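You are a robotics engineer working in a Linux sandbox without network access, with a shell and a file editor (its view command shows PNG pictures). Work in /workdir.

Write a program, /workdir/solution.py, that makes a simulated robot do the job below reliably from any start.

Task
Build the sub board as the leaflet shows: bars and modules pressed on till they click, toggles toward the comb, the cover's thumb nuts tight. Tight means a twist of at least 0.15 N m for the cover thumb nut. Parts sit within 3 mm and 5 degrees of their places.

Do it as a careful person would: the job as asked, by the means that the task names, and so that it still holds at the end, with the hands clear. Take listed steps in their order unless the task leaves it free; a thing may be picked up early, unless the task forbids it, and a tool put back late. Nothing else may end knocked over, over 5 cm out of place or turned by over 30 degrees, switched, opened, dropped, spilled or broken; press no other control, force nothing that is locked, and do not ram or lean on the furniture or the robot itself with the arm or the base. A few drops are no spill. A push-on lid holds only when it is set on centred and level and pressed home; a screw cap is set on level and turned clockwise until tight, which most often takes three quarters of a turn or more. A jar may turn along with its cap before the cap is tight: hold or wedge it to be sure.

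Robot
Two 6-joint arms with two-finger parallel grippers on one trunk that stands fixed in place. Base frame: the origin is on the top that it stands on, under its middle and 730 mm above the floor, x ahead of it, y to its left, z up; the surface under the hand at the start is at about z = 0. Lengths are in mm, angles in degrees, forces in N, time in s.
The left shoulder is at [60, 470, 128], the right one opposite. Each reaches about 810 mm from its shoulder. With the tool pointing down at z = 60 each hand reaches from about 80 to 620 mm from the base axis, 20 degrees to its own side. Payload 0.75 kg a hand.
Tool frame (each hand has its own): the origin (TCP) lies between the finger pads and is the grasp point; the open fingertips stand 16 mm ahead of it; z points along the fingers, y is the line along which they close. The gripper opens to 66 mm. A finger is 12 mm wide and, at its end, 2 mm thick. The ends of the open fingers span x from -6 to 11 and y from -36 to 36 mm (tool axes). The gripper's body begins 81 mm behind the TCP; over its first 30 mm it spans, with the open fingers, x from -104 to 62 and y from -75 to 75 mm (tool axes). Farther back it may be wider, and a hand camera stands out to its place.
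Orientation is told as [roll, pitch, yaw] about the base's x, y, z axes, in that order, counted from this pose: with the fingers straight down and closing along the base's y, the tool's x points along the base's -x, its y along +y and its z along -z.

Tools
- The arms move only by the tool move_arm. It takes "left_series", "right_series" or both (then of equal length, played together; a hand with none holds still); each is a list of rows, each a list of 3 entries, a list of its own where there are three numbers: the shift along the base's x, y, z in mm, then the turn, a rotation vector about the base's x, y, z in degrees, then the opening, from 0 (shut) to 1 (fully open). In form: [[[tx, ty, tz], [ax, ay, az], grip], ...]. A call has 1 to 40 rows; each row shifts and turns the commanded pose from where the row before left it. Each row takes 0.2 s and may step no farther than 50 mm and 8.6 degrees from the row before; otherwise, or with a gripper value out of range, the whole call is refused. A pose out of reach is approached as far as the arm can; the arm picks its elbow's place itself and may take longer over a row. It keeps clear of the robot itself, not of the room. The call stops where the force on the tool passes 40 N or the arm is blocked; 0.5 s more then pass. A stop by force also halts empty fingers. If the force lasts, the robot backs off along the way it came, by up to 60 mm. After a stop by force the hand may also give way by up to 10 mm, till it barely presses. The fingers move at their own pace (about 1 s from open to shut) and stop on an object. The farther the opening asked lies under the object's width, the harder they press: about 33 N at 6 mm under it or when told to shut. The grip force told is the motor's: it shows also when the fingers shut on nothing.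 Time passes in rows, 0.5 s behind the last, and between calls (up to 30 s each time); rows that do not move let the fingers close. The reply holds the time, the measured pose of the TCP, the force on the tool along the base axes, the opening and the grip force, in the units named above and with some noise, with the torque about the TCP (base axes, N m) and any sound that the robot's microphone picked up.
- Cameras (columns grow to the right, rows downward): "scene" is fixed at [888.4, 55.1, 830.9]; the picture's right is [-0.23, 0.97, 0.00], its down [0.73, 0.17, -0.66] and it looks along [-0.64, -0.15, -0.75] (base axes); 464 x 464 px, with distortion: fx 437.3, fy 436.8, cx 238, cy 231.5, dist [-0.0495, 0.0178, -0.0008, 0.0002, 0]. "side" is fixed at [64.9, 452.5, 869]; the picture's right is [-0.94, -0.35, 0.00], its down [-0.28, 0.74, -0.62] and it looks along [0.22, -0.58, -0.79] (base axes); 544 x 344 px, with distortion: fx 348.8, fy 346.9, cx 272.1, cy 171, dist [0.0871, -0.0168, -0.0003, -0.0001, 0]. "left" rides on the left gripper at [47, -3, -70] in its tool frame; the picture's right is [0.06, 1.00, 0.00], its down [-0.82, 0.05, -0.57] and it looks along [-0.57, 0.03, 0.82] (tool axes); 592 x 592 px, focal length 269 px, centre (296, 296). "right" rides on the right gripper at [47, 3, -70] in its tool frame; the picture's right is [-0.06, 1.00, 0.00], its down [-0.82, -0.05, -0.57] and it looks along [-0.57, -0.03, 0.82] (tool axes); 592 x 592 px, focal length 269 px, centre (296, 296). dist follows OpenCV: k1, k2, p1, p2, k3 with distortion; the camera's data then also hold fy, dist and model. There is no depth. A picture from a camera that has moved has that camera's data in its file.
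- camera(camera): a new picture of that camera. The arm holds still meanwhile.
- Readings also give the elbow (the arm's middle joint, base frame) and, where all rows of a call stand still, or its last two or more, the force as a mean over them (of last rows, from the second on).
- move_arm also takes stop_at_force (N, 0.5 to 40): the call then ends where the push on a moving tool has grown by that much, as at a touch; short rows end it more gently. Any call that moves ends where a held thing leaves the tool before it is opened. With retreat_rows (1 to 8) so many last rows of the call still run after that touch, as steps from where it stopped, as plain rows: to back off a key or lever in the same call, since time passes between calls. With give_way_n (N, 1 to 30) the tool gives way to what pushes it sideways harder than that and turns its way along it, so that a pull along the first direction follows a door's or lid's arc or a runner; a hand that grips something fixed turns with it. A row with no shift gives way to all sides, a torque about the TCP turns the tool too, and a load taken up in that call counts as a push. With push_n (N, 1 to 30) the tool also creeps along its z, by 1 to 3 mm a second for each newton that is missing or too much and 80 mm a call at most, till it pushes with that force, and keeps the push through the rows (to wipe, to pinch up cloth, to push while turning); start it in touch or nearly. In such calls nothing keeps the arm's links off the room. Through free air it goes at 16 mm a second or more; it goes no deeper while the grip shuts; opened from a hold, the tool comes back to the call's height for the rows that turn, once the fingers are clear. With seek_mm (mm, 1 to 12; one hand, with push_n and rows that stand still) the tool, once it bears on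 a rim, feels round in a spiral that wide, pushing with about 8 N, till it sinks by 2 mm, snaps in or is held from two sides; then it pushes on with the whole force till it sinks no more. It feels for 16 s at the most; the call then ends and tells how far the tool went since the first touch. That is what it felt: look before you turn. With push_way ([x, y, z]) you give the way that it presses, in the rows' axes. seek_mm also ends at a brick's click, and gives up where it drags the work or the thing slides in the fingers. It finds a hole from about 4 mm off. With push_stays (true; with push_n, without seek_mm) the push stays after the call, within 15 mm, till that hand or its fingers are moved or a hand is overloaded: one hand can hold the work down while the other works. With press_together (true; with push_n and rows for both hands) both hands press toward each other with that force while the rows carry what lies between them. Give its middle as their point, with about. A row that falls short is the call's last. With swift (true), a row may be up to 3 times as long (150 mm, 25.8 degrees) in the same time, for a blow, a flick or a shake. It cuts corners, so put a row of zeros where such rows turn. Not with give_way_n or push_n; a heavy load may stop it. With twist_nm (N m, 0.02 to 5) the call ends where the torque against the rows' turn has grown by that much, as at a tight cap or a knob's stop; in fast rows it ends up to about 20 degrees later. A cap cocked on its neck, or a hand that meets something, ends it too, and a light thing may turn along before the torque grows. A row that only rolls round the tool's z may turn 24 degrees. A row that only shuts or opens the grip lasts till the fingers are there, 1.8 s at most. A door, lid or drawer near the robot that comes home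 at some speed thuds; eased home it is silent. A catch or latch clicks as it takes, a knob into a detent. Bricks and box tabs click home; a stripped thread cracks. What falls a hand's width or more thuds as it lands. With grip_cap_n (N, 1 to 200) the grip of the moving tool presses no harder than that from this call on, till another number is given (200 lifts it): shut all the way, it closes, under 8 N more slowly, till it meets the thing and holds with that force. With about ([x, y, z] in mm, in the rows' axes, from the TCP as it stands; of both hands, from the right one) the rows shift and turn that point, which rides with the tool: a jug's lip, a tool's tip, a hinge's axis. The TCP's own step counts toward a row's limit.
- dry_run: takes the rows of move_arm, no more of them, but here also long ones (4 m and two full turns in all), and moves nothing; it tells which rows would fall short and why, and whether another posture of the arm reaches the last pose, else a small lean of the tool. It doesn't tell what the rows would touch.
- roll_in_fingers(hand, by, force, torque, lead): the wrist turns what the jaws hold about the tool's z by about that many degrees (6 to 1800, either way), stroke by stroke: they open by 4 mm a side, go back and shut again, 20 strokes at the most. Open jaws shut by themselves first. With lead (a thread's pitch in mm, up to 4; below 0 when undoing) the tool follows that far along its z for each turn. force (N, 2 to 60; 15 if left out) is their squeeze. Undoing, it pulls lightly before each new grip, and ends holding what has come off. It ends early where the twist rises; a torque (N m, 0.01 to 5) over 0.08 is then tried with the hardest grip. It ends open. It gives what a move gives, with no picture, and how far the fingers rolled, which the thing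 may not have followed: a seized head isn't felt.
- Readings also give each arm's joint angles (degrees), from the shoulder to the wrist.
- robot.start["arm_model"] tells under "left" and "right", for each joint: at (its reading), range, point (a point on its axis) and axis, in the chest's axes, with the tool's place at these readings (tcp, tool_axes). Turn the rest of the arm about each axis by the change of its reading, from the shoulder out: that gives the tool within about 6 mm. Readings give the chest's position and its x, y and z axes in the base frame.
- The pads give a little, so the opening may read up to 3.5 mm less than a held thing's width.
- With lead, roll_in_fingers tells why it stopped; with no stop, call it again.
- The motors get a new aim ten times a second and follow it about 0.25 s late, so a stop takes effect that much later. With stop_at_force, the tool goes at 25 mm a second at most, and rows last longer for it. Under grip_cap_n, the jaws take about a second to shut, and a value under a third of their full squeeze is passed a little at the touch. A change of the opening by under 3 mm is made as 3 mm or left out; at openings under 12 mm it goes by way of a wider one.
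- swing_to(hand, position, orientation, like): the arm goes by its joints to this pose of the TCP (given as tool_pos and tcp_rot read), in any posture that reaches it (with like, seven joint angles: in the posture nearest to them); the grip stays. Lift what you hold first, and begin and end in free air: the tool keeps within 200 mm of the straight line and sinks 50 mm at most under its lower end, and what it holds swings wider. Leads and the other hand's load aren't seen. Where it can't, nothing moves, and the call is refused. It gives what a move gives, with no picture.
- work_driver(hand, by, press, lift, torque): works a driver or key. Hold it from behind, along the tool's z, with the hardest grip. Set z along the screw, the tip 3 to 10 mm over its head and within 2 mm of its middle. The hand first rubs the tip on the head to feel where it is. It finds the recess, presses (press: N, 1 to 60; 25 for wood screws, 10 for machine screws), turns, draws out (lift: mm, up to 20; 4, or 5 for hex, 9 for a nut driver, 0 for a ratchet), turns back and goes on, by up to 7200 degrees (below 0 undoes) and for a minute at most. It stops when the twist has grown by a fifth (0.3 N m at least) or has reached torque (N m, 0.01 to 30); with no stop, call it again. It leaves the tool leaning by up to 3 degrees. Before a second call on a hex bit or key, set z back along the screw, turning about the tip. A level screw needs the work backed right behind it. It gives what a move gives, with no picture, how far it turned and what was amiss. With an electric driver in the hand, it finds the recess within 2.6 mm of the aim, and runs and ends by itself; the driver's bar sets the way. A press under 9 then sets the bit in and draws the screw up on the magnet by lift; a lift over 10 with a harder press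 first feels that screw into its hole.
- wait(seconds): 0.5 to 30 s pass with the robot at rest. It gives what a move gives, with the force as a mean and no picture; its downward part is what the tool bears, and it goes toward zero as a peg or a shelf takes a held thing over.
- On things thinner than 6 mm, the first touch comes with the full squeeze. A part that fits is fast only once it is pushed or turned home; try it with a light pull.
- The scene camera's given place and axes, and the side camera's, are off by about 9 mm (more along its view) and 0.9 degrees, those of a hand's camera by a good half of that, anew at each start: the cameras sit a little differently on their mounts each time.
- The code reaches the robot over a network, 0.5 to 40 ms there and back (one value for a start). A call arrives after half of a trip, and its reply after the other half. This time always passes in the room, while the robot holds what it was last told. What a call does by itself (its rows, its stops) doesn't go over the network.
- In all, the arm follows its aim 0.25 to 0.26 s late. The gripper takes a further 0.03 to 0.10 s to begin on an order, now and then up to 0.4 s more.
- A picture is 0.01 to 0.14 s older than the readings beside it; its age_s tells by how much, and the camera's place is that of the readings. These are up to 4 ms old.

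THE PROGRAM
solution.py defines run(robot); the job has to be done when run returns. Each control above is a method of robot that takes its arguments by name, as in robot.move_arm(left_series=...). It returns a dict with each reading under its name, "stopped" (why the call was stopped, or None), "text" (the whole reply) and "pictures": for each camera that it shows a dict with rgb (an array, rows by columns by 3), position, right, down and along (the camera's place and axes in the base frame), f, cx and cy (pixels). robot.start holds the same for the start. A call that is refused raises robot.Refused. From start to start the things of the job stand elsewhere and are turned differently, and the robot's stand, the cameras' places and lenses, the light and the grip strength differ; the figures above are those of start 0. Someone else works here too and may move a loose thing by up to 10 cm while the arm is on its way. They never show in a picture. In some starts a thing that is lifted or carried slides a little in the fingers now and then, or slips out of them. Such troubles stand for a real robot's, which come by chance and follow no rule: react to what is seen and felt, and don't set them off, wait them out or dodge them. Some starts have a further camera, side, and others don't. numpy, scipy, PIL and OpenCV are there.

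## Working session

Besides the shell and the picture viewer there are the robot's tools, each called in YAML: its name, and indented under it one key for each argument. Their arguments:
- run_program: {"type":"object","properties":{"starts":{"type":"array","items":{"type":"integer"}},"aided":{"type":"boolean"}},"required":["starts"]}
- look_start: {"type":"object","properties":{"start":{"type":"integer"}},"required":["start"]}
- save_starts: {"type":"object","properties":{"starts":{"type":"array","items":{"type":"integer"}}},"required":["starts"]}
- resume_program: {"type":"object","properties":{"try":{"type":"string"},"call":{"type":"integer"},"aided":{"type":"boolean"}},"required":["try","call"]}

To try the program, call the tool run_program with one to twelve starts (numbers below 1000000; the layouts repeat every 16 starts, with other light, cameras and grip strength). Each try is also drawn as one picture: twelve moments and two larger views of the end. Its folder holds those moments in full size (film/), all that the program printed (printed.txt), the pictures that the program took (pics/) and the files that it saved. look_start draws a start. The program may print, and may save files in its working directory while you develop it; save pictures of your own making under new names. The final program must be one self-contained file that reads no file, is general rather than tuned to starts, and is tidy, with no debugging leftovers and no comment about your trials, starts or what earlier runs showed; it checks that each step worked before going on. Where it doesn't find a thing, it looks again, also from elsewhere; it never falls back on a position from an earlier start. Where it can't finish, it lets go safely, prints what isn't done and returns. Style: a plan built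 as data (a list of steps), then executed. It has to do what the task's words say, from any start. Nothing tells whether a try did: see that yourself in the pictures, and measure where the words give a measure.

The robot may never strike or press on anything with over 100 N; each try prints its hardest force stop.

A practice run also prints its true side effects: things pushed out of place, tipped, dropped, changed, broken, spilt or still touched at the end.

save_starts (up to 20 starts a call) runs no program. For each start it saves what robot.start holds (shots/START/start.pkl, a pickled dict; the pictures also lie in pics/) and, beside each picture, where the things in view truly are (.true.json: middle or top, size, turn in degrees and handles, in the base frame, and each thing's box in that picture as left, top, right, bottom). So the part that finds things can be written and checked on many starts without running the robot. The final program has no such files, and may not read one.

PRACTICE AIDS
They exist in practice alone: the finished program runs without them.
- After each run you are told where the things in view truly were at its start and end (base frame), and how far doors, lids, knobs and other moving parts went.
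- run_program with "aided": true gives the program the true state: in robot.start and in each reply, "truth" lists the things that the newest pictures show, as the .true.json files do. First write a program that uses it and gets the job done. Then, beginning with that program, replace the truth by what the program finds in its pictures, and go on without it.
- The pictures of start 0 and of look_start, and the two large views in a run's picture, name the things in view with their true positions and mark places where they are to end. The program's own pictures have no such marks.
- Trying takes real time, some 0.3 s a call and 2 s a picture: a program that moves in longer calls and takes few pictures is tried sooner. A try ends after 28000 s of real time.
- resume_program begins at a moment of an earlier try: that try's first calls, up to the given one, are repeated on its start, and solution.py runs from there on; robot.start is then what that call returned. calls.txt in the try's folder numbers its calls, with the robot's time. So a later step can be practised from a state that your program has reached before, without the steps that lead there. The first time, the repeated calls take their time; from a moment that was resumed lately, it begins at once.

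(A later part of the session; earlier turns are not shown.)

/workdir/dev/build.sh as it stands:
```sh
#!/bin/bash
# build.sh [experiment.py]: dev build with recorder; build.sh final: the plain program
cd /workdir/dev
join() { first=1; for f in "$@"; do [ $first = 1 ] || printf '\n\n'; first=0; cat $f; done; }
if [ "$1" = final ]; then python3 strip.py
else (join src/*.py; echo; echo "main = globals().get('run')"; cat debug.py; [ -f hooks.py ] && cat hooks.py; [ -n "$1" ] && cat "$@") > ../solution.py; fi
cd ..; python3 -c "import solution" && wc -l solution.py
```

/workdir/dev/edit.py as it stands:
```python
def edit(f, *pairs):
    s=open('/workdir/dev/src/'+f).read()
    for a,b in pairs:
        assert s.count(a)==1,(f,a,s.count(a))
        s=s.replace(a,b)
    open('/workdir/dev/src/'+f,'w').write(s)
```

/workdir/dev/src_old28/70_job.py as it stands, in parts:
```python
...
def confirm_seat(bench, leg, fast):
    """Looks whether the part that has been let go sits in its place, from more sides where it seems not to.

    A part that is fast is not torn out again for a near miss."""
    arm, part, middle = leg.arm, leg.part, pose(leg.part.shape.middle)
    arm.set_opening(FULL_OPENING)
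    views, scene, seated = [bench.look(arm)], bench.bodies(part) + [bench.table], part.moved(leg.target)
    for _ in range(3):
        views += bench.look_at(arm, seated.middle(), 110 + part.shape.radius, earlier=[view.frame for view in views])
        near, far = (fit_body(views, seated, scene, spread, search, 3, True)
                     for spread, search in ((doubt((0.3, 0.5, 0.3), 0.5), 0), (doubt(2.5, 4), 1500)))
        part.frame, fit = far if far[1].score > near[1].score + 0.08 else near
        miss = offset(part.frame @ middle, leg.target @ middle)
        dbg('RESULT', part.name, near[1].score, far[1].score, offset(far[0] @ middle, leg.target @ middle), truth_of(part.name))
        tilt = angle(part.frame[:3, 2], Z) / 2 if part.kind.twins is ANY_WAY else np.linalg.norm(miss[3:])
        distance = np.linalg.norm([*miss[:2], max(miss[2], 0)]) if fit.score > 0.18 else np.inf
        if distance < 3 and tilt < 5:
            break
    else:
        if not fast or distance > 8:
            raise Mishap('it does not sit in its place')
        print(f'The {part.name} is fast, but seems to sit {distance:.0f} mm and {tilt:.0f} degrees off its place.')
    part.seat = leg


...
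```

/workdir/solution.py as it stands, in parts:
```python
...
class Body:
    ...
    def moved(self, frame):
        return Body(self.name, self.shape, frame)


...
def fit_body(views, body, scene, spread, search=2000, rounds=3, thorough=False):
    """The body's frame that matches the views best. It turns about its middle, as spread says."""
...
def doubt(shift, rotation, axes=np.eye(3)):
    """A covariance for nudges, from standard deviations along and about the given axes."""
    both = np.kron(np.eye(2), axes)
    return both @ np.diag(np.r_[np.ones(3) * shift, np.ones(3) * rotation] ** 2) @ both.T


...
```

```bash
cd /workdir/dev; cat src/70_job.py; cat src/65_hands.py
```

```text
# ----------------------------------------------------------------------------------------------
# The job, as the leaflet shows it
# ----------------------------------------------------------------------------------------------
MODULES = [('main switch', 2, 'red', ()), ('earth leakage breaker', 2, 'black', (-9,)),
           ('twenty five amp breaker', 1, 'yellow', (0,)), ('first twenty amp breaker', 1, 'blue', (0,)),
           ('second twenty amp breaker', 1, 'blue', (0,)), ('ten amp breaker', 1, 'orange', (0,)),
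           ('six amp breaker', 1, 'green', (0,)), ('blank module', 1, None, ())]
PATIENCE = 5000
module = functools.cache(module)


def make_parts():
    parts = [Part(name, module(*looks), (x, y, BOARD_TOP)) for (name, *looks), (x, y, _) in zip(MODULES, MODULE_NESTS)]
    parts += [Part('sub board cover', cover(), (408, -373, BOARD_TOP)), Part('earth bar', bar('green')),
              Part('neutral bar', bar('blue')), Part('comb busbar', comb())]
    kind = entry()
    parts += [Part(f'cable entry {k}', kind) for k in range(3)]
    kind = nut()
    parts += [Part(f'cover thumb nut {k}', kind) for k in range(2)]
    return parts


Step = namedtuple('Step', 'action name goal seating screws', defaults=[None, False])


def choose(bench, step, barred):
    """The first leg for the part that the step calls for, or for another part that is in its way."""
    for part in bench.parts:
        if part.frame is None and part.last_seen is not None and not bench.seek(part):
            part.last_seen = None
    parts = [part for part in bench.parts if step.name in part.name and not part.seat]
    if all(part.frame is None for part in parts) and not bench.seek(parts[0]):
        raise Trouble('it is nowhere to be seen')
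    arms = list(bench.arms.values())
    routes = [(*plan_route(part, step, arms, bench.relief(part), barred), part)
              for part in parts if part.frame is not None]
    leg, cost, part = min(routes, key=lambda route: route[1])
    if cost > 6 * LEG_COST:
        others = [other for other in bench.parts if other.frame is not None and not other.seat and other is not part]
        for other in sorted(others, key=lambda other: np.linalg.norm(other.middle() - part.middle()))[:3]:
            clearing, effort = plan_route(other, None, arms, bench.relief(other), barred)
            if effort + plan_route(part, step, arms, bench.relief(part, other), barred)[1] < cost:
                return clearing
    if leg is None or (len(barred) > 1 and foot_room(leg.arm, (leg.origin @ leg.grasp)[None], leg.width) < 12):
        barred.clear()
        place = part.middle()
        draw_out(bench, part)
        part.lose(place)
        raise Mishap('there is no way to take hold of it')
    return leg


def detour(bench, leg, step):
    """A leg that sets the held part down at some other place, or else where it came from."""
    other = plan_route(leg.part, step, list(bench.arms.values()), bench.relief(), held=leg)[0]
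    return other or leg._replace(target=leg.origin, final=False)


def confirm_seat(bench, leg, fast):
    """Looks whether the part that has been let go sits in its place, from more sides where it seems not to.

    A part that is fast is not torn out again for a near miss."""
    arm, part, middle = leg.arm, leg.part, pose(leg.part.shape.middle)
    arm.set_opening(FULL_OPENING)
    views, scene, seated = [bench.look(arm)], bench.bodies(part) + [bench.table], part.moved(leg.target)
    for _ in range(3):
        views += bench.look_at(arm, seated.middle(), 110 + part.shape.radius, earlier=[view.frame for view in views])
        near, far = (fit_body(views, seated, scene, spread, search, 3, True)
                     for spread, search in ((doubt((0.3, 0.5, 0.3), 0.5), 0), (doubt(2.5, 4), 1500)))
        slumps = [fit_body(views, part.moved(leg.target @ slump), scene, doubt(1, 1), 300, 3, True)
                  for slump in part.kind.slumps]
        slumps = [slump for slump in slumps if slump[1].score > max(near[1].score, far[1].score)]
        part.frame, fit = slumps[0] if slumps else far if far[1].score > near[1].score + 0.08 else near
        part.slumped = bool(slumps)
        miss = offset(part.frame @ middle, leg.target @ middle)
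        dbg('RESULT', part.name, near[1].score, far[1].score, offset(far[0] @ middle, leg.target @ middle), truth_of(part.name))
        tilt = angle(part.frame[:3, 2], Z) / 2 if part.kind.twins is ANY_WAY else np.linalg.norm(miss[3:])
        distance = np.linalg.norm([*miss[:2], max(miss[2], 0)]) if fit.score > 0.18 else np.inf
        if distance < 3 and tilt < 5:
            break
    else:
        if not fast or distance > 8:
            raise Mishap('it does not sit in its place')
        print(f'The {part.name} is fast, but seems to sit {distance:.0f} mm and {tilt:.0f} degrees off its place.')
    part.seat = leg


def put_in(bench, step):
    """Brings a part to its seat, by way of as many set-downs and new tries as it takes."""
    barred, leg, reason = [], None, 'it would not come to its place'
    for _ in range(20):
        if max(arm.reply['time'] for arm in bench.arms.values()) > PATIENCE:
            raise Trouble('it takes too long')
        try:
            if leg is not None and leg.arm.held is not None:
                leg = detour(bench, leg, step)
                dbg('DETOUR', leg.target[:3, 3])
            else:
                leg = choose(bench, step, barred)
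                dbg('LEG', leg.part.name, leg.arm.side, carry(leg.square, (PAD_X, 0, TIP - PAD_DEPTH)), leg.final, leg.origin[:3, 3], leg.target[:3, 3], angle((leg.origin @ leg.grasp)[:3, 2], -Z))
                barred.append((leg.arm.side, leg.origin @ leg.grasp))
                if not approach(bench, leg):
                    barred.pop()
                    continue
                pick(bench, leg)
                barred.pop()
            if not leg.final:
                set_down(bench, leg.arm, leg.target)
                continue
            seat(bench, leg.arm, leg.target, step.seating)
            if step.screws:
                return confirm_seat(bench, leg, tighten(leg.arm, leg.target))
            let_go(bench, leg.arm)
            return confirm_seat(bench, leg, step.seating.clicks)
        except Mishap as mishap:
            dbg('MISHAP', step.name, mishap)
            reason = mishap
            print(f'Another try for the {step.name}: {mishap}.')
    raise Trouble(reason)


def snug_up(bench, step):
    """Tries a nut again that the other may have eased."""
    legs = [part.seat for part in bench.parts if part.seat]
    leg = min(legs, key=lambda leg: np.linalg.norm((leg.target - step.goal)[:3, 3]))
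    bench.use(leg.arm)
    for _ in range(2):
        with contextlib.suppress(Mishap):
            bench.travel(leg.arm, shifted(about_nut(step.goal), 35 * Z))
            bench.look(leg.arm)
            if tighten(leg.arm, step.goal):
                return
    raise Trouble('the nut does not get tight')


def make_plan():
    plan = []
    for y, z in ((55, 23.6), (0, 26.4), (-55, 23.6)):
        seating = Seating(clear=30, rim=WALL_TOP - z, inside=WALL_TOP - z - 5, force=10)
        plan.append(Step(put_in, 'cable entry', pose((376.6, CASE_Y + y, z)), seating))
    for name, y in (('earth bar', 43), ('neutral bar', -43)):
        seating = Seating(clear=12, rim=4.6, inside=3.2, force=32, clicks=True, twist=1)
        plan.append(Step(put_in, name, pose((CASE_X + 60, CASE_Y + y, FLOOR)), seating))
    edge = CASE_Y + 5 * SLOT
    for name, poles, colour, _ in MODULES:
        seating = Seating(clear=80, rim=5.2 if colour else 19.1, inside=4.8, force=32, clicks=True,
                          aside=-5 if poles == 1 else -3)
        goal = pose((CASE_X, edge - SLOT * poles / 2, MODULE_FOOT))
        plan.append(Step(put_in, name.replace('first ', '').replace('second ', ''), goal, seating))
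        edge -= SLOT * poles
    seating = Seating(clear=42, rim=9.8, inside=6, force=12, twist=1, snug=1)
    plan.append(Step(put_in, 'comb busbar', pose((253.5, CASE_Y - SLOT, 60.7)), seating))
    seating = Seating(clear=56, rim=10, inside=2.8, force=8, twist=1)
    plan.append(Step(put_in, 'sub board cover', pose((CASE_X, CASE_Y, 48)), seating))
    seating = Seating(clear=14, rim=5.5, inside=4, force=3.5)
    plan += [Step(put_in, 'cover thumb nut', pose((*stud, 92)), seating, screws=True) for stud in STUDS]
    plan += [Step(snug_up, 'last turn of a thumb nut', pose((*stud, 92))) for stud in STUDS]
    return plan


def clear_hands(bench):
    """Sets down whatever is still held, and takes both hands away."""
    for arm in sorted(bench.arms.values(), key=lambda arm: arm.parked):
        with contextlib.suppress(Mishap):
            if arm.held is not None:
                lowest = carry(arm.tool() @ arm.in_hand, arm.held.shape.points)
                arm.move(shifted(arm.tool(), -bench.relief().gap(lowest, 0) * Z), 8, touch=True)
                let_go(bench, arm)
            bench.park(arm)


def run(robot):
    bench, plan = Bench(robot, make_parts()), make_plan()
    try:
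        bench.survey()
        while plan:
            plan[0].action(bench, plan[0])
            checkpoint(bench, plan[0])
            plan.pop(0)
    except (Trouble, Mishap, robot.Refused) as trouble:
        print(f'Not done: {", ".join(step.name for step in plan)}. Stopped at the first of them: {trouble}.')
    clear_hands(bench)
# ----------------------------------------------------------------------------------------------
# Taking a part up and setting it down
# ----------------------------------------------------------------------------------------------
def hover_over(arm, relief, tool):
    """The lowest frame above tool at which the open hand is well clear, as far as the arm reaches."""
    frames = shifted(tool, np.arange(30, 150, 5.0)[:, None] * Z)
    frames = frames[:max(arm.reaches(frames).sum() - 1, 1)]
    clear = relief.hand_gap(frames, FULL_OPENING, (12, 12, 24)) > 8
    return frames[np.argmax(clear) if clear.any() else -1]


def widest_opening(arm, relief, tool, width):
    """How far the fingers may be open about a part of this width at the tool frame."""
    openings = np.minimum(width + 2 * np.array([11, 8, 6, APPROACH_GAP - 1, 3]), FULL_OPENING)
    tools = np.array([tool] * len(openings))
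    free = (relief.hand_gap(tools, openings) > 0) & ((foot_room(arm, tools, openings) > 9) | (openings < width + 13))
    return openings[np.argmax(free) if free.any() else -1]


def centred(in_hand, square):
    """How a part sits once the fingers have squared it up between them. square is the grasp as it should be."""
    pinched = carry(square, (PAD_X, 0, TIP - PAD_DEPTH))
    axes = swing(in_hand[:3, :3] @ square[:3, 1], Y) @ in_hand[:3, :3]
    return pose(carry(in_hand, pinched) * (1, 0, 1) - axes @ pinched, axes)


def approach(bench, leg):
    """Looks closely at the part and brings the open hand over it."""
    arm, part = leg.arm, leg.part
    bench.use(arm)
    if arm.grip < 1:
        arm.set_opening(FULL_OPENING)
    hover = hover_over(arm, bench.relief(), part.frame @ leg.grasp)
    views = bench.look_at(arm, part.middle(), 130 + part.shape.radius, earlier=[hover @ arm.mount])
    if foot_room(arm, hover[None], FULL_OPENING) < 10:
        arm.set_opening(leg.width + 2 * APPROACH_GAP)
    bench.travel(arm, hover)
    views.append(bench.look(arm))
    if part.slumped:
        part.slumped = False
        return True
    return bench.examine(part, views) and difference(part.kind, part.frame[None], leg.origin)[0] < 8


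def pick(bench, leg):
    """Grips the part and lifts it."""
    arm, part = leg.arm, leg.part
    grasp = part.frame @ leg.grasp
    hover = hover_over(arm, bench.relief(), grasp)
    opening = widest_opening(arm, bench.relief(part), grasp, leg.width)
    arm.set_opening(opening)
    arrived = arm.move(shifted(grasp, 18 * Z), 15) and arm.move(grasp, 8, touch=True)
    dbg('descent', arm.miss(grasp), arm.force)
    if arrived and (arm.miss(grasp)[2] > -4 or arm.force[2] < 9):
        arm.learn(np.ones(6, bool), 0.15)
        arm.settle(grasp, 1.3, 3)
    if arrived and arm.miss(grasp)[2] > -4:
        arm.set_opening(0)
        dbg('grip', arm.opening, leg.width, arm.miss(grasp))
        if abs(arm.opening + 1 - leg.width) < 4:
            arm.held = part
            arm.in_hand = arm.anchor = centred(inverse(arm.tool()) @ part.frame, leg.square)
        else:
            arm.set_opening(max(opening, arm.opening + 6))
    arm.move(hover, 12)
    if arm.held is None:
        raise Mishap('the fingers did not get hold of it')
    bench.check_load(arm)


def let_go(bench, arm):
    """Takes the hand's weight off the held part, so that it is not dragged down, opens the fingers and rises."""
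    part, tool = arm.held, arm.tool()
    arm.move(tool, 6, touch=True)
    for _ in range(4):
        if arm.force[2] < 2 or arm.miss(tool)[2] < -0.4 or not arm.bear(tool, (0, 0, TIP), -0.6 * arm.force[2]):
            break
        dbg('  ease', arm.miss(tool), arm.force)
    arm.set_opening(widest_opening(arm, bench.relief(part), tool, arm.opening + 1))
    arm.held, part.frame = None, tool @ arm.in_hand
    arm.move(hover_over(arm, bench.relief(), tool), 12)


def set_down(bench, arm, target):
    """Stands the held part at target."""
    bench.travel(arm, shifted(target @ inverse(arm.in_hand), 30 * Z))
    bench.check_load(arm)
    part, tool = arm.held, target @ inverse(arm.in_hand)
    if not arm.move(shifted(tool, 12 * Z), 10):
        raise Mishap('the hand cannot get down there')
    for depth in (2.5, 5, 8):
        through = arm.move(shifted(tool, -depth * Z), 4, touch=True)
        dbg('set down', arm.miss(tool), arm.force)
        if arm.miss(tool)[2] > -1.2 or arm.force[2] > 9 or not through:
            break
    bench.feel_load(arm)
    if arm.miss(tool)[2] < -6:
        raise Mishap('the hand cannot get down there')
    let_go(bench, arm)
    part.frame = shifted(target, (part.frame - target)[:3, 3] * (1, 1, 0))


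def plan_drag(arm, relief, part):
    """The tool frame at which the shut fingers touch the part's top, and a free level way out from the arm's foot."""
    middle, points = part.middle(), carry(part.frame, part.shape.points)
    top = np.r_[middle[:2], Relief([part]).under(middle, 2)]
    sideways = np.cross(Z, unit((top - arm.shoulder) * (1, 1, 0)))
    axes = np.array([turn(lean * sideways) @ turn(degrees * Z) @ FINGERS_DOWN
                     for lean in (0, 10, 20, 30) for degrees in range(0, 360, 15)])
    tools = pose(top - axes @ (PAD_X, 0, TIP), axes)
    room = np.minimum(foot_room(arm, tools, 0), 2 * joint_room(arm.calibration.rough_joints(tools)))
    tool = tools[np.argmax(np.where(relief.hand_gap(tools, 0) > 0, room, -np.inf))]
    ways = turn(np.arange(0, 360, 15.0)[:, None] * Z) @ (30 * X)
    gap = np.min([relief.gap(points + share * ways[:, None], 0) for share in (0.3, 0.6, 1)], axis=0)
    free = (gap > min(relief.gap(points, 0), 0) - 1) & (relief.under(middle + ways) > relief.under(middle) - 1)
    gain = np.where(free, foot_room(arm, shifted(tool, ways), 0) - foot_room(arm, tool[None], 0), 0)
    return shifted(tool, -0.1 * ways[gain.argmax()]), ways[gain.argmax()] if gain.max() > 5 else None


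def draw_out(bench, part):
    """Drags a part by its top away from an arm's foot, if it lies where the robot keeps the fingers from it."""
    arm = bench.arms['left' if part.middle()[1] > 0 else 'right']
    if foot_room(arm, upright(*part.middle())[None], FULL_OPENING) > 10:
        return
    views = bench.look_twice(arm, part.middle(), 130 + part.shape.radius)
    if not views or not bench.examine(part, views):
        return
    tool, way = plan_drag(arm, bench.relief(part), part)
    dbg('drag', part.name, tool[:3, 3], angle(tool[:3, 2], -Z), way, foot_room(arm, tool[None], 0))
    if way is None:
        return
    arm.set_opening(0)
    bench.travel(arm, shifted(tool, 30 * Z))
    arm.settle(shifted(tool, 7 * Z), 1, 4)
    height, share = 4.0, 0.0
    while share < 1 and height > -7 and arm.move(shifted(tool, height * Z + share * way), 4, touch=True):
        dbg('  dragged', height, share, arm.miss(tool), arm.force)
        if arm.force[2] < 8:
            height -= 1.2
        else:
            share += 0.24
    arm.move(shifted(arm.tool(), 50 * Z))


# ----------------------------------------------------------------------------------------------
# Seating a part. Heights are in mm over its seat.
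# clear: it may travel at this height. rim: it may first meet something. inside: it is past every rim.
# force: the most to press with. clicks: whether it clicks home. twist: the degrees of a wiggle.
# aside: it comes down this far from its neighbour. snug: it is pressed this far along x.
# ----------------------------------------------------------------------------------------------
Seating = namedtuple('Seating', 'clear rim inside force clicks twist aside snug', defaults=[False, 0, 0, 0])
SHIFTS = [(0, 0, 0), (0, 0, 0), (0.7, -0.4, 0), (-0.7, -0.4, 0)]


def line_up(arm, tool, point, height):
    """Brings the point of the tool about this high over where it lies at the frame tool. Tells whether it could."""
    goal = shifted(tool, height * Z)
    for attempt in range(7):
        miss = arm.miss(goal, point)
        if np.abs(miss[:2]).max() < 0.35 + 0.07 * attempt and np.abs(miss[3:]).max() < 0.7 and -4 < miss[2] < 2:
            break
        if not arm.move(shifted(goal, np.clip(-miss[2] - 1, -1, 2.5) * Z), 4):
            return False
    dbg('lined up', attempt, arm.miss(goal, point))
    return np.abs(arm.miss(goal, point)[:2]).max() < 4


def sink(arm, tool, point, seating):
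    """Lowers the part past the rims, wiggling where it catches. Gives the tool frame of its seat, or None."""
    height, reaches, stride = seating.rim - 1, [3, 4.5, 4.5], min(seating.force, 5)
    for _ in range(10):
        if not arm.move(shifted(tool, (height - stride) * Z), 3, touch=True):
            return None
        before, height = height, -arm.miss(tool, point)[2]
        dbg('sunk', arm.miss(tool, point), arm.force, arm.clicked)
        if height > max(before - 1.5, seating.inside) and not arm.clicked:
            if reaches and np.abs(arm.miss(tool, point)[:2]).max() > 1.2:
                arm.bear(tool, point, -2)
                dbg('steered', arm.miss(tool, point), arm.force)
            if not reaches or not arm.wiggle(reaches.pop(0), seating.twist):
                return None
            miss = arm.miss(tool, point)
            dbg('wiggled', miss, arm.force)
            if -miss[2] < height - 1:
                tool, height = shifted(tool, -miss[:3] * (1, 1, 0)), -miss[2]
        if height < seating.inside or arm.clicked:
            if height > 4:
                arm.move(shifted(tool, -Z), 6, touch=True)
                dbg('lowered', arm.miss(tool, point), arm.force)
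            return tool
    return None


def press(arm, tool, newtons):
    """Bears down in small steps, straight over the frame tool, till a click or this force."""
    for _ in range(14):
        if arm.clicked or arm.force[2] > newtons or arm.miss(tool)[2] > 5 or not arm.bear(tool, (0, 0, TIP), 3.5):
            break
        dbg('  bear', arm.miss(tool), arm.force, arm.clicked)


def seat(bench, arm, goal, seating):
    """Lowers the held part into its seat, and presses it home."""
    def tool(height=0.0, shift=(0, 0, 0)):
        return shifted(goal, height * Z + shift) @ inverse(arm.in_hand)

    part, aside = arm.held, seating.aside * Y
    bench.travel(arm, tool(seating.clear + 12, aside))
    bench.check_load(arm)
    if angle(tool()[:3, 2], -Z) > 18:
        raise Mishap('it has turned in the fingers')
    if seating.aside:
        arm.settle(tool(seating.clear + 6, aside), 1.5, 2)
    for shift in SHIFTS:
        if not arm.move(tool(seating.rim + 11, aside), 10):
            break
        bench.check_load(arm)
        point, arm.clicked, aside = arm.in_hand[:3, 3], False, 0 * Y
        if angle(tool()[:3, 2], -Z) > 18 or not line_up(arm, tool(0, shift), point, seating.rim + 3.5):
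            break
        home = sink(arm, tool(0, shift), point, seating)
        if home is not None:
            press(arm, shifted(home, seating.snug * X), seating.force)
            bench.check_load(arm)
            dbg('by vision', offset(part.frame, goal), truth_of(part.name))
            if arm.clicked if seating.clicks else part.frame[2, 3] - goal[2, 3] < min(seating.inside, 4.8):
                return
        bench.feel_load(arm)
    bench.feel_load(arm)
    arm.move(shifted(arm.tool(), (tool(seating.clear + 12) - arm.tool())[2, 3] * Z), 10)
    raise Mishap('it does not go in')


# ----------------------------------------------------------------------------------------------
# Running a thumb nut down its stud
# ----------------------------------------------------------------------------------------------
STROKE = 145
TIGHT = 0.28


def regrip(arm, axis):
    """Lets the nut go, turns the wrist back, and grips it anew about the tool frame axis. Tells whether it is there."""
    arm.move(arm.tool(), 6, touch=True)
    arm.set_opening(40)
    arm.roll(-STROKE - arm.joints[5])
    goal = axis @ pose(axes=turn((arm.joints[5] - arm.calibration.joints(axis)[5]) * Z))
    arm.move(goal, 6)
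    arm.settle(goal, 0.8, 4)
    arm.set_opening(0)
    dbg('regrip', arm.opening, arm.miss(goal))
    return abs(arm.opening - 24) < 4


def stroke(arm):
    """Turns the nut clockwise till the wrist's end. Gives the degrees after which it resisted, if it did.

    The usual twist of all strokes so far is taken for the wrist's own friction."""
    start, step = arm.joints[5], 6
    while arm.joints[5] < STROKE and arm.roll(step):
        arm.twists.append(arm.twist)
        excess = arm.twist - min(np.median(arm.twists), 0.15)
        dbg('  roll', arm.joints[5], arm.twist, excess, arm.force) if excess > 0.04 else None
        if excess > TIGHT:
            return arm.joints[5] - start
        step = 6 if excess > 0.06 or arm.joints[5] - start < 8 else 24
    return np.inf


def about_nut(goal):
    return pose(goal[:3, 3] + (TIP + 5) * Z, FINGERS_DOWN)


def tighten(arm, goal):
    """Runs the nut down till it resists at once in a fresh grip, and rises. Tells whether it is tight."""
    axis, tight = about_nut(goal), False
    if arm.held is not None:
        axis = shifted(axis, (arm.held.frame - goal)[:3, 3] * (1, 1, 0))
        arm.held.frame, arm.held = goal, None
        stroke(arm)
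    for _ in range(15):
        if tight or not regrip(arm, axis):
            break
        arm.bear(arm.tool(), (0, 0, TIP), 2)
        tight = stroke(arm) < 30
        dbg('stroke', tight, np.median(arm.twists), arm.twists[-1], arm.miss(axis)[:3], truth_of('cover thumb nut'))
    arm.move(arm.tool(), 6, touch=True)
    arm.set_opening(40)
    arm.move(shifted(arm.tool(), 40 * Z))
    return tight
```

```bash
cd /workdir/dev; cp -r src src_old29; python3 - <<'E'
from edit import edit
edit('70_job.py',("""        slumps = [fit_body(views, part.moved(leg.target @ slump), scene, doubt(1, 1), 300, 3, True)
                  for slump in part.kind.slumps]
        slumps = [slump for slump in slumps if slump[1].score > max(near[1].score, far[1].score)]
        part.frame, fit = slumps[0] if slumps else far if far[1].score > near[1].score + 0.08 else near
        part.slumped = bool(slumps)
""","""        part.frame, fit = far if far[1].score > near[1].score + 0.08 else near
        part.slumped = False
        for slump in part.kind.slumps:
            tipped = fit_body(views, part.moved(leg.target @ slump), scene, doubt(1, 1), 300, 3, True)
            if tipped[1].score > max(near[1].score, far[1].score):
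                (part.frame, fit), part.slumped = tipped, True
"""))
E
./build.sh final; python3 lint.py; grep -n "dbg\|truth\|checkpoint" ../solution.py | head; sed -n '/^def confirm_seat/,/^def put_in/p' ../solution.py; grep -n "def moved" -A8 ../solution.py; cp ../solution.py /workdir/dev/final_30.py
```

```text
2369 solution.py
long []
def confirm_seat(bench, leg, fast):
    """Looks whether the part that has been let go sits in its place, from more sides where it seems not to.

    A part that is fast is not torn out again for a near miss."""
    arm, part, middle = leg.arm, leg.part, pose(leg.part.shape.middle)
    arm.set_opening(FULL_OPENING)
    views, scene, seated = [bench.look(arm)], bench.bodies(part) + [bench.table], part.moved(leg.target)
    for _ in range(3):
        views += bench.look_at(arm, seated.middle(), 110 + part.shape.radius, earlier=[view.frame for view in views])
        near, far = (fit_body(views, seated, scene, spread, search, 3, True)
                     for spread, search in ((doubt((0.3, 0.5, 0.3), 0.5), 0), (doubt(2.5, 4), 1500)))
        part.frame, fit = far if far[1].score > near[1].score + 0.08 else near
        part.slumped = False
        for slump in part.kind.slumps:
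            tipped = fit_body(views, part.moved(leg.target @ slump), scene, doubt(1, 1), 300, 3, True)
            if tipped[1].score > max(near[1].score, far[1].score):
                (part.frame, fit), part.slumped = tipped, True
        miss = offset(part.frame @ middle, leg.target @ middle)
        tilt = angle(part.frame[:3, 2], Z) / 2 if part.kind.twins is ANY_WAY else np.linalg.norm(miss[3:])
        distance = np.linalg.norm([*miss[:2], max(miss[2], 0)]) if fit.score > 0.18 else np.inf
        if distance < 3 and tilt < 5:
            break
    else:
        if not fast or distance > 8:
            raise Mishap('it does not sit in its place')
        print(f'The {part.name} is fast, but seems to sit {distance:.0f} mm and {tilt:.0f} degrees off its place.')
    part.seat = leg


def put_in(bench, step):
235:    def moved(self, frame):
236-        return Body(self.name, self.shape, frame)
237-
238-
239-Hits = namedtuple('Hits', 'depth body material normal')
240-
241-
242-def cast(bodies, eye, rays):
243-    """What each ray meets first among the bodies."""
```

run_program:
  starts: [6006,6007,6011,6012,6000,6002,6003,6010,6013,6015]

```text
start 6006: the program ran to its end; ended at 2021 s after 1304 calls; force stops 0; side effects: none; picture: runs/030_start6006/film.png
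truly, at the start (base frame, mm): comb busbar middle [465.0, -110.0, 22.0], turned -86.0 degrees; cable entry middle [152.0, -198.0, 12.0], turned -130.0 degrees; cable entry middle [162.0, -268.0, 12.0], turned -86.0 degrees; cable entry middle [198.0, -408.0, 27.0], turned -52.0 degrees; sub board cover middle [444.0, -428.0, 43.0], turned -3.0 degrees; main switch middle [475.0, 185.0, 33.0], turned 53.0 degrees; earth leakage breaker middle [408.0, 112.0, 55.0], turned -90.0 degrees; twenty five amp breaker middle [263.0, 152.0, 55.0], turned -90.0 degrees; twenty amp breaker middle [263.0, 277.0, 55.0], turned -90.0 degrees; twenty amp breaker middle [263.0, 87.0, 55.0], turned -90.0 degrees; ten amp breaker middle [408.0, 272.0, 55.0], turned -90.0 degrees; six amp breaker middle [263.0, 215.0, 55.0], turned -90.0 degrees; blank module middle [448.0, 37.0, 51.0], turned -90.0 degrees; earth bar middle [441.0, -208.0, 22.0], turned -31.0 degrees; neutral bar middle [472.0, -13.0, 22.0], turned 33.0 degrees; cover thumb nut middle [274.0, -271.0, 24.0], turned 4.0 degrees
truly, at the end (base frame, mm): comb busbar middle [243.0, -112.0, 74.0], turned -90.0 degrees; cable entry middle [377.0, -147.0, 37.0], turned -90.0 degrees; cable entry middle [376.0, -37.0, 37.0], turned -90.0 degrees; cable entry middle [376.0, -93.0, 38.0], turned 90.0 degrees; sub board cover middle [287.0, -93.0, 76.0], turned 90.0 degrees; main switch middle [287.0, -21.0, 62.0], turned -90.0 degrees; earth leakage breaker middle [287.0, -56.0, 62.0], turned -90.0 degrees; twenty five amp breaker middle [288.0, -84.0, 62.0], turned -90.0 degrees; twenty amp breaker middle [288.0, -102.0, 62.0], turned -90.0 degrees; twenty amp breaker middle [288.0, -120.0, 62.0], turned -90.0 degrees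; ten amp breaker middle [288.0, -138.0, 62.0], turned -90.0 degrees; six amp breaker middle [288.0, -156.0, 62.0], turned -90.0 degrees; blank module middle [288.0, -174.0, 58.0], turned -90.0 degrees; earth bar middle [348.0, -50.0, 34.0], turned 90.0 degrees; neutral bar middle [348.0, -136.0, 34.0], turned 90.0 degrees; cover thumb nut middle [221.0, 7.0, 98.0], turned -14.0 degrees
Another try for the cable entry: the fingers did not get hold of it.
Another try for the comb busbar: the fingers did not get hold of it.

start 6007: the program ran to its end; ended at 2094 s after 1311 calls; force stops 1, the hardest at 43 N; side effects: none; picture: runs/030_start6007/film.png
truly, at the start (base frame, mm): comb busbar middle [427.0, -113.0, 30.0], turned -90.0 degrees; cable entry middle [153.0, -161.0, 12.0], turned -73.0 degrees; cable entry middle [149.0, -305.0, 12.0], turned 61.0 degrees; cable entry middle [173.0, -404.0, 20.0], turned 7.0 degrees; sub board cover middle [408.0, -373.0, 43.0], turned -90.0 degrees; main switch middle [408.0, 197.0, 55.0], turned -90.0 degrees; earth leakage breaker middle [479.0, 111.0, 33.0], turned 34.0 degrees; twenty five amp breaker middle [263.0, 152.0, 55.0], turned -90.0 degrees; twenty amp breaker middle [263.0, 277.0, 55.0], turned -90.0 degrees; twenty amp breaker middle [263.0, 87.0, 55.0], turned -90.0 degrees; ten amp breaker middle [408.0, 272.0, 55.0], turned -90.0 degrees; six amp breaker middle [263.0, 215.0, 55.0], turned -90.0 degrees; blank module middle [448.0, 37.0, 51.0], turned -90.0 degrees; earth bar middle [460.0, -192.0, 22.0], turned -92.0 degrees; neutral bar middle [502.0, -22.0, 22.0], turned -87.0 degrees; cover thumb nut middle [243.0, -305.0, 24.0], turned 92.0 degrees
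truly, at the end (base frame, mm): comb busbar middle [243.0, -112.0, 74.0], turned -90.0 degrees; cable entry middle [376.0, -93.0, 38.0], turned 90.0 degrees; cable entry middle [376.0, -38.0, 37.0], turned 90.0 degrees; cable entry middle [376.0, -148.0, 37.0], turned -90.0 degrees; sub board cover middle [287.0, -94.0, 76.0], turned -90.0 degrees; main switch middle [287.0, -21.0, 62.0], turned -90.0 degrees; earth leakage breaker middle [287.0, -57.0, 62.0], turned -90.0 degrees; twenty five amp breaker middle [288.0, -84.0, 62.0], turned -90.0 degrees; twenty amp breaker middle [287.0, -102.0, 62.0], turned -90.0 degrees; twenty amp breaker middle [287.0, -120.0, 62.0], turned -90.0 degrees; ten amp breaker middle [287.0, -138.0, 62.0], turned -90.0 degrees; six amp breaker middle [288.0, -156.0, 62.0], turned -90.0 degrees; blank module middle [288.0, -174.0, 58.0], turned -90.0 degrees; earth bar middle [348.0, -50.0, 34.0], turned -90.0 degrees; neutral bar middle [348.0, -136.0, 34.0], turned -90.0 degrees; cover thumb nut middle [221.0, 7.0, 98.0], turned 69.0 degrees
Another try for the cable entry: there is no way to take hold of it.

start 6011: the program ran to its end; ended at 2185 s after 1339 calls; force stops 0; side effects: none; picture: runs/030_start6011/film.png
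truly, at the start (base frame, mm): comb busbar middle [427.0, -63.0, 30.0], turned -90.0 degrees; cable entry middle [161.0, -294.0, 6.0], turned -104.0 degrees; cable entry middle [233.0, -475.0, 20.0], turned 85.0 degrees; cable entry middle [190.0, -398.0, 27.0], turned -123.0 degrees; sub board cover middle [408.0, -323.0, 43.0], turned -90.0 degrees; main switch middle [502.0, 242.0, 33.0], turned 5.0 degrees; earth leakage breaker middle [408.0, 162.0, 55.0], turned -90.0 degrees; twenty five amp breaker middle [263.0, 202.0, 55.0], turned -90.0 degrees; twenty amp breaker middle [263.0, 327.0, 55.0], turned -90.0 degrees; twenty amp breaker middle [263.0, 137.0, 55.0], turned -90.0 degrees; ten amp breaker middle [408.0, 322.0, 55.0], turned -90.0 degrees; six amp breaker middle [263.0, 265.0, 55.0], turned -90.0 degrees; blank module middle [448.0, 87.0, 51.0], turned -90.0 degrees; earth bar middle [490.0, -43.0, 22.0], turned 85.0 degrees; neutral bar middle [462.0, 49.0, 22.0], turned 5.0 degrees; cover thumb nut middle [261.0, -205.0, 24.0], turned -28.0 degrees
truly, at the end (base frame, mm): comb busbar middle [242.0, -61.0, 74.0], turned -90.0 degrees; cable entry middle [376.0, -43.0, 38.0], turned -90.0 degrees; cable entry middle [376.0, -99.0, 37.0], turned 91.0 degrees; cable entry middle [376.0, 11.0, 37.0], turned 90.0 degrees; sub board cover middle [286.0, -44.0, 76.0], turned -90.0 degrees; main switch middle [287.0, 28.0, 62.0], turned -90.0 degrees; earth leakage breaker middle [287.0, -8.0, 62.0], turned -90.0 degrees; twenty five amp breaker middle [287.0, -34.0, 62.0], turned -90.0 degrees; twenty amp breaker middle [287.0, -70.0, 62.0], turned -90.0 degrees; twenty amp breaker middle [287.0, -52.0, 62.0], turned -90.0 degrees; ten amp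 breaker middle [287.0, -88.0, 62.0], turned -90.0 degrees; six amp breaker middle [287.0, -106.0, 62.0], turned -90.0 degrees; blank module middle [287.0, -124.0, 58.0], turned -90.0 degrees; earth bar middle [347.0, 0.0, 34.0], turned -90.0 degrees; neutral bar middle [347.0, -86.0, 34.0], turned -90.0 degrees; cover thumb nut middle [221.0, 57.0, 98.0], turned -39.0 degrees

start 6012: the program ran to its end; ended at 1995 s after 1297 calls; force stops 0; side effects: none; picture: runs/030_start6012/film.png
truly, at the start (base frame, mm): comb busbar middle [412.0, -69.0, 22.0], turned 91.0 degrees; cable entry middle [220.0, -248.0, 27.0], turned -127.0 degrees; cable entry middle [286.0, -383.0, 27.0], turned -29.0 degrees; cable entry middle [238.0, -403.0, 27.0], turned -67.0 degrees; sub board cover middle [463.0, -438.0, 40.0], turned -168.0 degrees; main switch middle [408.0, 197.0, 55.0], turned -90.0 degrees; earth leakage breaker middle [408.0, 112.0, 55.0], turned -90.0 degrees; twenty five amp breaker middle [263.0, 152.0, 55.0], turned -90.0 degrees; twenty amp breaker middle [263.0, 277.0, 55.0], turned -90.0 degrees; twenty amp breaker middle [263.0, 87.0, 55.0], turned -90.0 degrees; ten amp breaker middle [408.0, 272.0, 55.0], turned -90.0 degrees; six amp breaker middle [263.0, 215.0, 55.0], turned -90.0 degrees; blank module middle [448.0, 37.0, 51.0], turned -90.0 degrees; earth bar middle [483.0, -156.0, 28.0], turned -90.0 degrees; neutral bar middle [440.0, -274.0, 22.0], turned -22.0 degrees; cover thumb nut middle [141.0, -358.0, 9.0], turned -73.0 degrees
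truly, at the end (base frame, mm): comb busbar middle [243.0, -110.0, 74.0], turned -90.0 degrees; cable entry middle [376.0, -37.0, 37.0], turned -90.0 degrees; cable entry middle [376.0, -93.0, 38.0], turned 90.0 degrees; cable entry middle [376.0, -147.0, 37.0], turned -90.0 degrees; sub board cover middle [286.0, -93.0, 76.0], turned -90.0 degrees; main switch middle [287.0, -20.0, 62.0], turned -90.0 degrees; earth leakage breaker middle [287.0, -56.0, 62.0], turned -90.0 degrees; twenty five amp breaker middle [287.0, -83.0, 62.0], turned -90.0 degrees; twenty amp breaker middle [287.0, -101.0, 62.0], turned -90.0 degrees; twenty amp breaker middle [287.0, -119.0, 62.0], turned -90.0 degrees; ten amp breaker middle [287.0, -137.0, 62.0], turned -90.0 degrees; six amp breaker middle [287.0, -155.0, 62.0], turned -90.0 degrees; blank module middle [287.0, -173.0, 58.0], turned -90.0 degrees; earth bar middle [348.0, -49.0, 34.0], turned -90.0 degrees; neutral bar middle [348.0, -135.0, 34.0], turned 90.0 degrees; cover thumb nut middle [221.0, 7.0, 98.0], turned -134.0 degrees
Another try for the cover thumb nut: the way is blocked.
Another try for the cover thumb nut: the way is blocked.
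Another try for the cover thumb nut: there is no way to take hold of it.

start 6000: the program ran to its end; ended at 1939 s after 1263 calls; force stops 0; side effects: none; picture: runs/030_start6000/film.png
truly, at the start (base frame, mm): comb busbar middle [426.0, -113.0, 30.0], turned -90.0 degrees; cable entry middle [149.0, -305.0, 12.0], turned -32.0 degrees; cable entry middle [243.0, -320.0, 27.0], turned 101.0 degrees; cable entry middle [226.0, -472.0, 27.0], turned -3.0 degrees; sub board cover middle [408.0, -373.0, 43.0], turned -90.0 degrees; main switch middle [484.0, 183.0, 33.0], turned -83.0 degrees; earth leakage breaker middle [408.0, 112.0, 55.0], turned -90.0 degrees; twenty five amp breaker middle [263.0, 152.0, 55.0], turned -90.0 degrees; twenty amp breaker middle [263.0, 277.0, 55.0], turned -90.0 degrees; twenty amp breaker middle [263.0, 87.0, 55.0], turned -90.0 degrees; ten amp breaker middle [408.0, 272.0, 55.0], turned -90.0 degrees; six amp breaker middle [263.0, 215.0, 55.0], turned -90.0 degrees; blank module middle [448.0, 37.0, 51.0], turned -90.0 degrees; earth bar middle [479.0, -207.0, 22.0], turned 37.0 degrees; neutral bar middle [474.0, -29.0, 22.0], turned -9.0 degrees; cover thumb nut middle [226.0, -560.0, 9.0], turned 144.0 degrees
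truly, at the end (base frame, mm): comb busbar middle [243.0, -110.0, 74.0], turned -90.0 degrees; cable entry middle [376.0, -147.0, 37.0], turned -90.0 degrees; cable entry middle [376.0, -93.0, 38.0], turned 90.0 degrees; cable entry middle [376.0, -38.0, 37.0], turned 90.0 degrees; sub board cover middle [287.0, -93.0, 76.0], turned -90.0 degrees; main switch middle [287.0, -20.0, 62.0], turned -90.0 degrees; earth leakage breaker middle [287.0, -56.0, 62.0], turned -90.0 degrees; twenty five amp breaker middle [287.0, -84.0, 62.0], turned -90.0 degrees; twenty amp breaker middle [287.0, -102.0, 62.0], turned -90.0 degrees; twenty amp breaker middle [287.0, -120.0, 62.0], turned -90.0 degrees; ten amp breaker middle [288.0, -138.0, 62.0], turned -90.0 degrees; six amp breaker middle [288.0, -156.0, 62.0], turned -90.0 degrees; blank module middle [287.0, -174.0, 58.0], turned -90.0 degrees; earth bar middle [348.0, -49.0, 34.0], turned 90.0 degrees; neutral bar middle [348.0, -135.0, 34.0], turned 90.0 degrees; cover thumb nut middle [353.0, -192.0, 100.0], turned 149.0 degrees

start 6002: the program ran to its end; ended at 1698 s after 1135 calls; force stops 0; side effects: none; picture: runs/030_start6002/film.png
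truly, at the start (base frame, mm): comb busbar middle [426.0, -163.0, 30.0], turned -90.0 degrees; cable entry middle [236.0, -300.0, 27.0], turned 117.0 degrees; cable entry middle [181.0, -571.0, 12.0], turned 158.0 degrees; cable entry middle [215.0, -516.0, 27.0], turned -159.0 degrees; sub board cover middle [408.0, -423.0, 43.0], turned -90.0 degrees; main switch middle [491.0, 135.0, 33.0], turned -45.0 degrees; earth leakage breaker middle [408.0, 62.0, 55.0], turned -90.0 degrees; twenty five amp breaker middle [263.0, 102.0, 55.0], turned -90.0 degrees; twenty amp breaker middle [263.0, 227.0, 55.0], turned -90.0 degrees; twenty amp breaker middle [263.0, 37.0, 55.0], turned -90.0 degrees; ten amp breaker middle [408.0, 222.0, 55.0], turned -90.0 degrees; six amp breaker middle [263.0, 165.0, 55.0], turned -90.0 degrees; blank module middle [448.0, -13.0, 51.0], turned -90.0 degrees; earth bar middle [483.0, -206.0, 28.0], turned -90.0 degrees; neutral bar middle [483.0, -120.0, 28.0], turned -90.0 degrees; cover thumb nut middle [135.0, -244.0, 9.0], turned 1.0 degrees
truly, at the end (base frame, mm): comb busbar middle [243.0, -161.0, 74.0], turned -90.0 degrees; cable entry middle [376.0, -87.0, 37.0], turned 90.0 degrees; cable entry middle [377.0, -197.0, 37.0], turned 90.0 degrees; cable entry middle [376.0, -143.0, 38.0], turned -90.0 degrees; sub board cover middle [287.0, -143.0, 76.0], turned -90.0 degrees; main switch middle [287.0, -70.0, 62.0], turned -90.0 degrees; earth leakage breaker middle [287.0, -107.0, 62.0], turned -90.0 degrees; twenty five amp breaker middle [287.0, -134.0, 62.0], turned -90.0 degrees; twenty amp breaker middle [288.0, -170.0, 62.0], turned -90.0 degrees; twenty amp breaker middle [287.0, -152.0, 62.0], turned -90.0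 degrees; ten amp breaker middle [287.0, -188.0, 62.0], turned -90.0 degrees; six amp breaker middle [287.0, -206.0, 62.0], turned -90.0 degrees; blank module middle [287.0, -224.0, 58.0], turned -90.0 degrees; earth bar middle [348.0, -100.0, 34.0], turned -90.0 degrees; neutral bar middle [348.0, -186.0, 34.0], turned -90.0 degrees; cover thumb nut middle [353.0, -243.0, 100.0], turned 34.0 degrees

start 6003: the program ran to its end; ended at 1959 s after 1261 calls; force stops 0; side effects: none; picture: runs/030_start6003/film.png
truly, at the start (base frame, mm): comb busbar middle [426.0, -113.0, 30.0], turned -90.0 degrees; cable entry middle [188.0, -376.0, 27.0], turned -172.0 degrees; cable entry middle [134.0, -292.0, 12.0], turned -88.0 degrees; cable entry middle [196.0, -483.0, 27.0], turned -45.0 degrees; sub board cover middle [408.0, -373.0, 43.0], turned -90.0 degrees; main switch middle [488.0, 203.0, 33.0], turned 19.0 degrees; earth leakage breaker middle [408.0, 112.0, 55.0], turned -90.0 degrees; twenty five amp breaker middle [263.0, 152.0, 55.0], turned -90.0 degrees; twenty amp breaker middle [263.0, 277.0, 55.0], turned -90.0 degrees; twenty amp breaker middle [263.0, 87.0, 55.0], turned -90.0 degrees; ten amp breaker middle [408.0, 272.0, 55.0], turned -90.0 degrees; six amp breaker middle [263.0, 215.0, 55.0], turned -90.0 degrees; blank module middle [448.0, 37.0, 51.0], turned -90.0 degrees; earth bar middle [475.0, -160.0, 22.0], turned 106.0 degrees; neutral bar middle [483.0, -70.0, 28.0], turned -90.0 degrees; cover thumb nut middle [130.0, -340.0, 9.0], turned 16.0 degrees
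truly, at the end (base frame, mm): comb busbar middle [243.0, -110.0, 74.0], turned -90.0 degrees; cable entry middle [376.0, -93.0, 38.0], turned 90.0 degrees; cable entry middle [377.0, -37.0, 37.0], turned -90.0 degrees; cable entry middle [376.0, -148.0, 37.0], turned 90.0 degrees; sub board cover middle [287.0, -94.0, 76.0], turned -90.0 degrees; main switch middle [288.0, -21.0, 62.0], turned -90.0 degrees; earth leakage breaker middle [288.0, -57.0, 62.0], turned -90.0 degrees; twenty five amp breaker middle [287.0, -84.0, 62.0], turned -90.0 degrees; twenty amp breaker middle [287.0, -102.0, 62.0], turned -90.0 degrees; twenty amp breaker middle [287.0, -120.0, 62.0], turned -90.0 degrees; ten amp breaker middle [287.0, -138.0, 62.0], turned -90.0 degrees; six amp breaker middle [287.0, -156.0, 62.0], turned -90.0 degrees; blank module middle [287.0, -174.0, 58.0], turned -90.0 degrees; earth bar middle [348.0, -50.0, 34.0], turned 90.0 degrees; neutral bar middle [348.0, -136.0, 34.0], turned -90.0 degrees; cover thumb nut middle [353.0, -193.0, 100.0], turned 136.0 degrees
Another try for the cable entry: there is no way to take hold of it.

start 6010: the program ran to its end; ended at 1898 s after 1229 calls; force stops 0; side effects: none; picture: runs/030_start6010/film.png
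truly, at the start (base frame, mm): comb busbar middle [426.0, -130.0, 22.0], turned 97.0 degrees; cable entry middle [127.0, -164.0, 12.0], turned 62.0 degrees; cable entry middle [132.0, -330.0, 12.0], turned -137.0 degrees; cable entry middle [228.0, -435.0, 27.0], turned -144.0 degrees; sub board cover middle [408.0, -323.0, 43.0], turned -90.0 degrees; main switch middle [339.0, 212.0, 55.0], turned 0.0 degrees; earth leakage breaker middle [474.0, 163.0, 33.0], turned 83.0 degrees; twenty five amp breaker middle [263.0, 202.0, 55.0], turned -90.0 degrees; twenty amp breaker middle [263.0, 327.0, 55.0], turned -90.0 degrees; twenty amp breaker middle [263.0, 137.0, 55.0], turned -90.0 degrees; ten amp breaker middle [408.0, 322.0, 55.0], turned -90.0 degrees; six amp breaker middle [263.0, 265.0, 55.0], turned -90.0 degrees; blank module middle [448.0, 87.0, 51.0], turned -90.0 degrees; earth bar middle [483.0, -106.0, 28.0], turned -90.0 degrees; neutral bar middle [417.0, -16.0, 22.0], turned -115.0 degrees; cover thumb nut middle [163.0, -249.0, 9.0], turned 10.0 degrees
truly, at the end (base frame, mm): comb busbar middle [243.0, -60.0, 74.0], turned -91.0 degrees; cable entry middle [376.0, -98.0, 37.0], turned 90.0 degrees; cable entry middle [376.0, -43.0, 38.0], turned 90.0 degrees; cable entry middle [376.0, 12.0, 37.0], turned 90.0 degrees; sub board cover middle [286.0, -42.0, 76.0], turned -90.0 degrees; main switch middle [288.0, 29.0, 62.0], turned -90.0 degrees; earth leakage breaker middle [288.0, -7.0, 62.0], turned -90.0 degrees; twenty five amp breaker middle [288.0, -34.0, 62.0], turned -90.0 degrees; twenty amp breaker middle [288.0, -70.0, 62.0], turned -90.0 degrees; twenty amp breaker middle [288.0, -52.0, 62.0], turned -90.0 degrees; ten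 amp breaker middle [287.0, -88.0, 62.0], turned -90.0 degrees; six amp breaker middle [287.0, -106.0, 62.0], turned -90.0 degrees; blank module middle [287.0, -124.0, 58.0], turned -90.0 degrees; earth bar middle [348.0, 0.0, 34.0], turned -90.0 degrees; neutral bar middle [348.0, -86.0, 34.0], turned 90.0 degrees; cover thumb nut middle [221.0, 57.0, 98.0], turned 48.0 degrees

start 6013: the program ran to its end; ended at 1961 s after 1276 calls; force stops 0; side effects: none; picture: runs/030_start6013/film.png
truly, at the start (base frame, mm): comb busbar middle [413.0, -103.0, 23.0], turned 102.0 degrees; cable entry middle [142.0, -302.0, 12.0], turned 63.0 degrees; cable entry middle [159.0, -174.0, 12.0], turned 11.0 degrees; cable entry middle [231.0, -336.0, 27.0], turned -147.0 degrees; sub board cover middle [408.0, -323.0, 43.0], turned -90.0 degrees; main switch middle [408.0, 247.0, 55.0], turned -90.0 degrees; earth leakage breaker middle [408.0, 162.0, 55.0], turned -90.0 degrees; twenty five amp breaker middle [263.0, 202.0, 55.0], turned -90.0 degrees; twenty amp breaker middle [263.0, 327.0, 55.0], turned -90.0 degrees; twenty amp breaker middle [263.0, 137.0, 55.0], turned -90.0 degrees; ten amp breaker middle [408.0, 322.0, 55.0], turned -90.0 degrees; six amp breaker middle [263.0, 265.0, 55.0], turned -90.0 degrees; blank module middle [448.0, 87.0, 51.0], turned -90.0 degrees; earth bar middle [485.0, -127.0, 22.0], turned 99.0 degrees; neutral bar middle [483.0, -32.0, 22.0], turned 66.0 degrees; cover thumb nut middle [283.0, -204.0, 24.0], turned 175.0 degrees
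truly, at the end (base frame, mm): comb busbar middle [243.0, -62.0, 74.0], turned -90.0 degrees; cable entry middle [377.0, -97.0, 37.0], turned 90.0 degrees; cable entry middle [377.0, -43.0, 38.0], turned 90.0 degrees; cable entry middle [377.0, 12.0, 37.0], turned -90.0 degrees; sub board cover middle [288.0, -42.0, 76.0], turned -90.0 degrees; main switch middle [287.0, 30.0, 62.0], turned -90.0 degrees; earth leakage breaker middle [288.0, -7.0, 62.0], turned -90.0 degrees; twenty five amp breaker middle [288.0, -34.0, 62.0], turned -90.0 degrees; twenty amp breaker middle [288.0, -70.0, 62.0], turned -90.0 degrees; twenty amp breaker middle [287.0, -52.0, 62.0], turned -90.0 degrees; ten amp breaker middle [288.0, -88.0, 62.0], turned -90.0 degrees; six amp breaker middle [288.0, -106.0, 62.0], turned -90.0 degrees; blank module middle [288.0, -124.0, 58.0], turned -90.0 degrees; earth bar middle [348.0, 0.0, 34.0], turned 90.0 degrees; neutral bar middle [348.0, -86.0, 34.0], turned -90.0 degrees; cover thumb nut middle [221.0, 57.0, 98.0], turned 146.0 degrees
Another try for the comb busbar: the fingers did not get hold of it.
Another try for the cover thumb nut: the fingers did not get hold of it.
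Another try for the cover thumb nut: the fingers did not get hold of it.
Another try for the cover thumb nut: there is no way to take hold of it.

start 6015: the program ran to its end; ended at 1920 s after 1277 calls; force stops 0; side effects: none; picture: runs/030_start6015/film.png
truly, at the start (base frame, mm): comb busbar middle [426.0, -113.0, 30.0], turned -90.0 degrees; cable entry middle [155.0, -316.0, 12.0], turned 91.0 degrees; cable entry middle [158.0, -180.0, 12.0], turned -96.0 degrees; cable entry middle [187.0, -385.0, 27.0], turned -56.0 degrees; sub board cover middle [408.0, -373.0, 43.0], turned -90.0 degrees; main switch middle [476.0, 184.0, 33.0], turned 15.0 degrees; earth leakage breaker middle [408.0, 112.0, 55.0], turned -90.0 degrees; twenty five amp breaker middle [263.0, 152.0, 55.0], turned -90.0 degrees; twenty amp breaker middle [263.0, 277.0, 55.0], turned -90.0 degrees; twenty amp breaker middle [263.0, 87.0, 55.0], turned -90.0 degrees; ten amp breaker middle [408.0, 272.0, 55.0], turned -90.0 degrees; six amp breaker middle [263.0, 215.0, 55.0], turned -90.0 degrees; blank module middle [448.0, 37.0, 51.0], turned -90.0 degrees; earth bar middle [483.0, -156.0, 28.0], turned -90.0 degrees; neutral bar middle [438.0, -11.0, 22.0], turned 176.0 degrees; cover thumb nut middle [203.0, -530.0, 12.0], turned -6.0 degrees
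truly, at the end (base frame, mm): comb busbar middle [243.0, -111.0, 74.0], turned -90.0 degrees; cable entry middle [376.0, -38.0, 37.0], turned 90.0 degrees; cable entry middle [376.0, -93.0, 38.0], turned -90.0 degrees; cable entry middle [376.0, -148.0, 37.0], turned -90.0 degrees; sub board cover middle [287.0, -93.0, 76.0], turned -91.0 degrees; main switch middle [287.0, -21.0, 62.0], turned -90.0 degrees; earth leakage breaker middle [287.0, -57.0, 62.0], turned -90.0 degrees; twenty five amp breaker middle [287.0, -84.0, 62.0], turned -90.0 degrees; twenty amp breaker middle [287.0, -102.0, 62.0], turned -90.0 degrees; twenty amp breaker middle [287.0, -120.0, 62.0], turned -90.0 degrees; ten amp breaker middle [287.0, -138.0, 62.0], turned -90.0 degrees; six amp breaker middle [287.0, -156.0, 62.0], turned -90.0 degrees; blank module middle [287.0, -174.0, 58.0], turned -90.0 degrees; earth bar middle [348.0, -50.0, 34.0], turned -90.0 degrees; neutral bar middle [348.0, -136.0, 34.0], turned -90.0 degrees; cover thumb nut middle [353.0, -193.0, 100.0], turned 145.0 degrees
Another try for the ten amp breaker: it slipped from the fingers.
```

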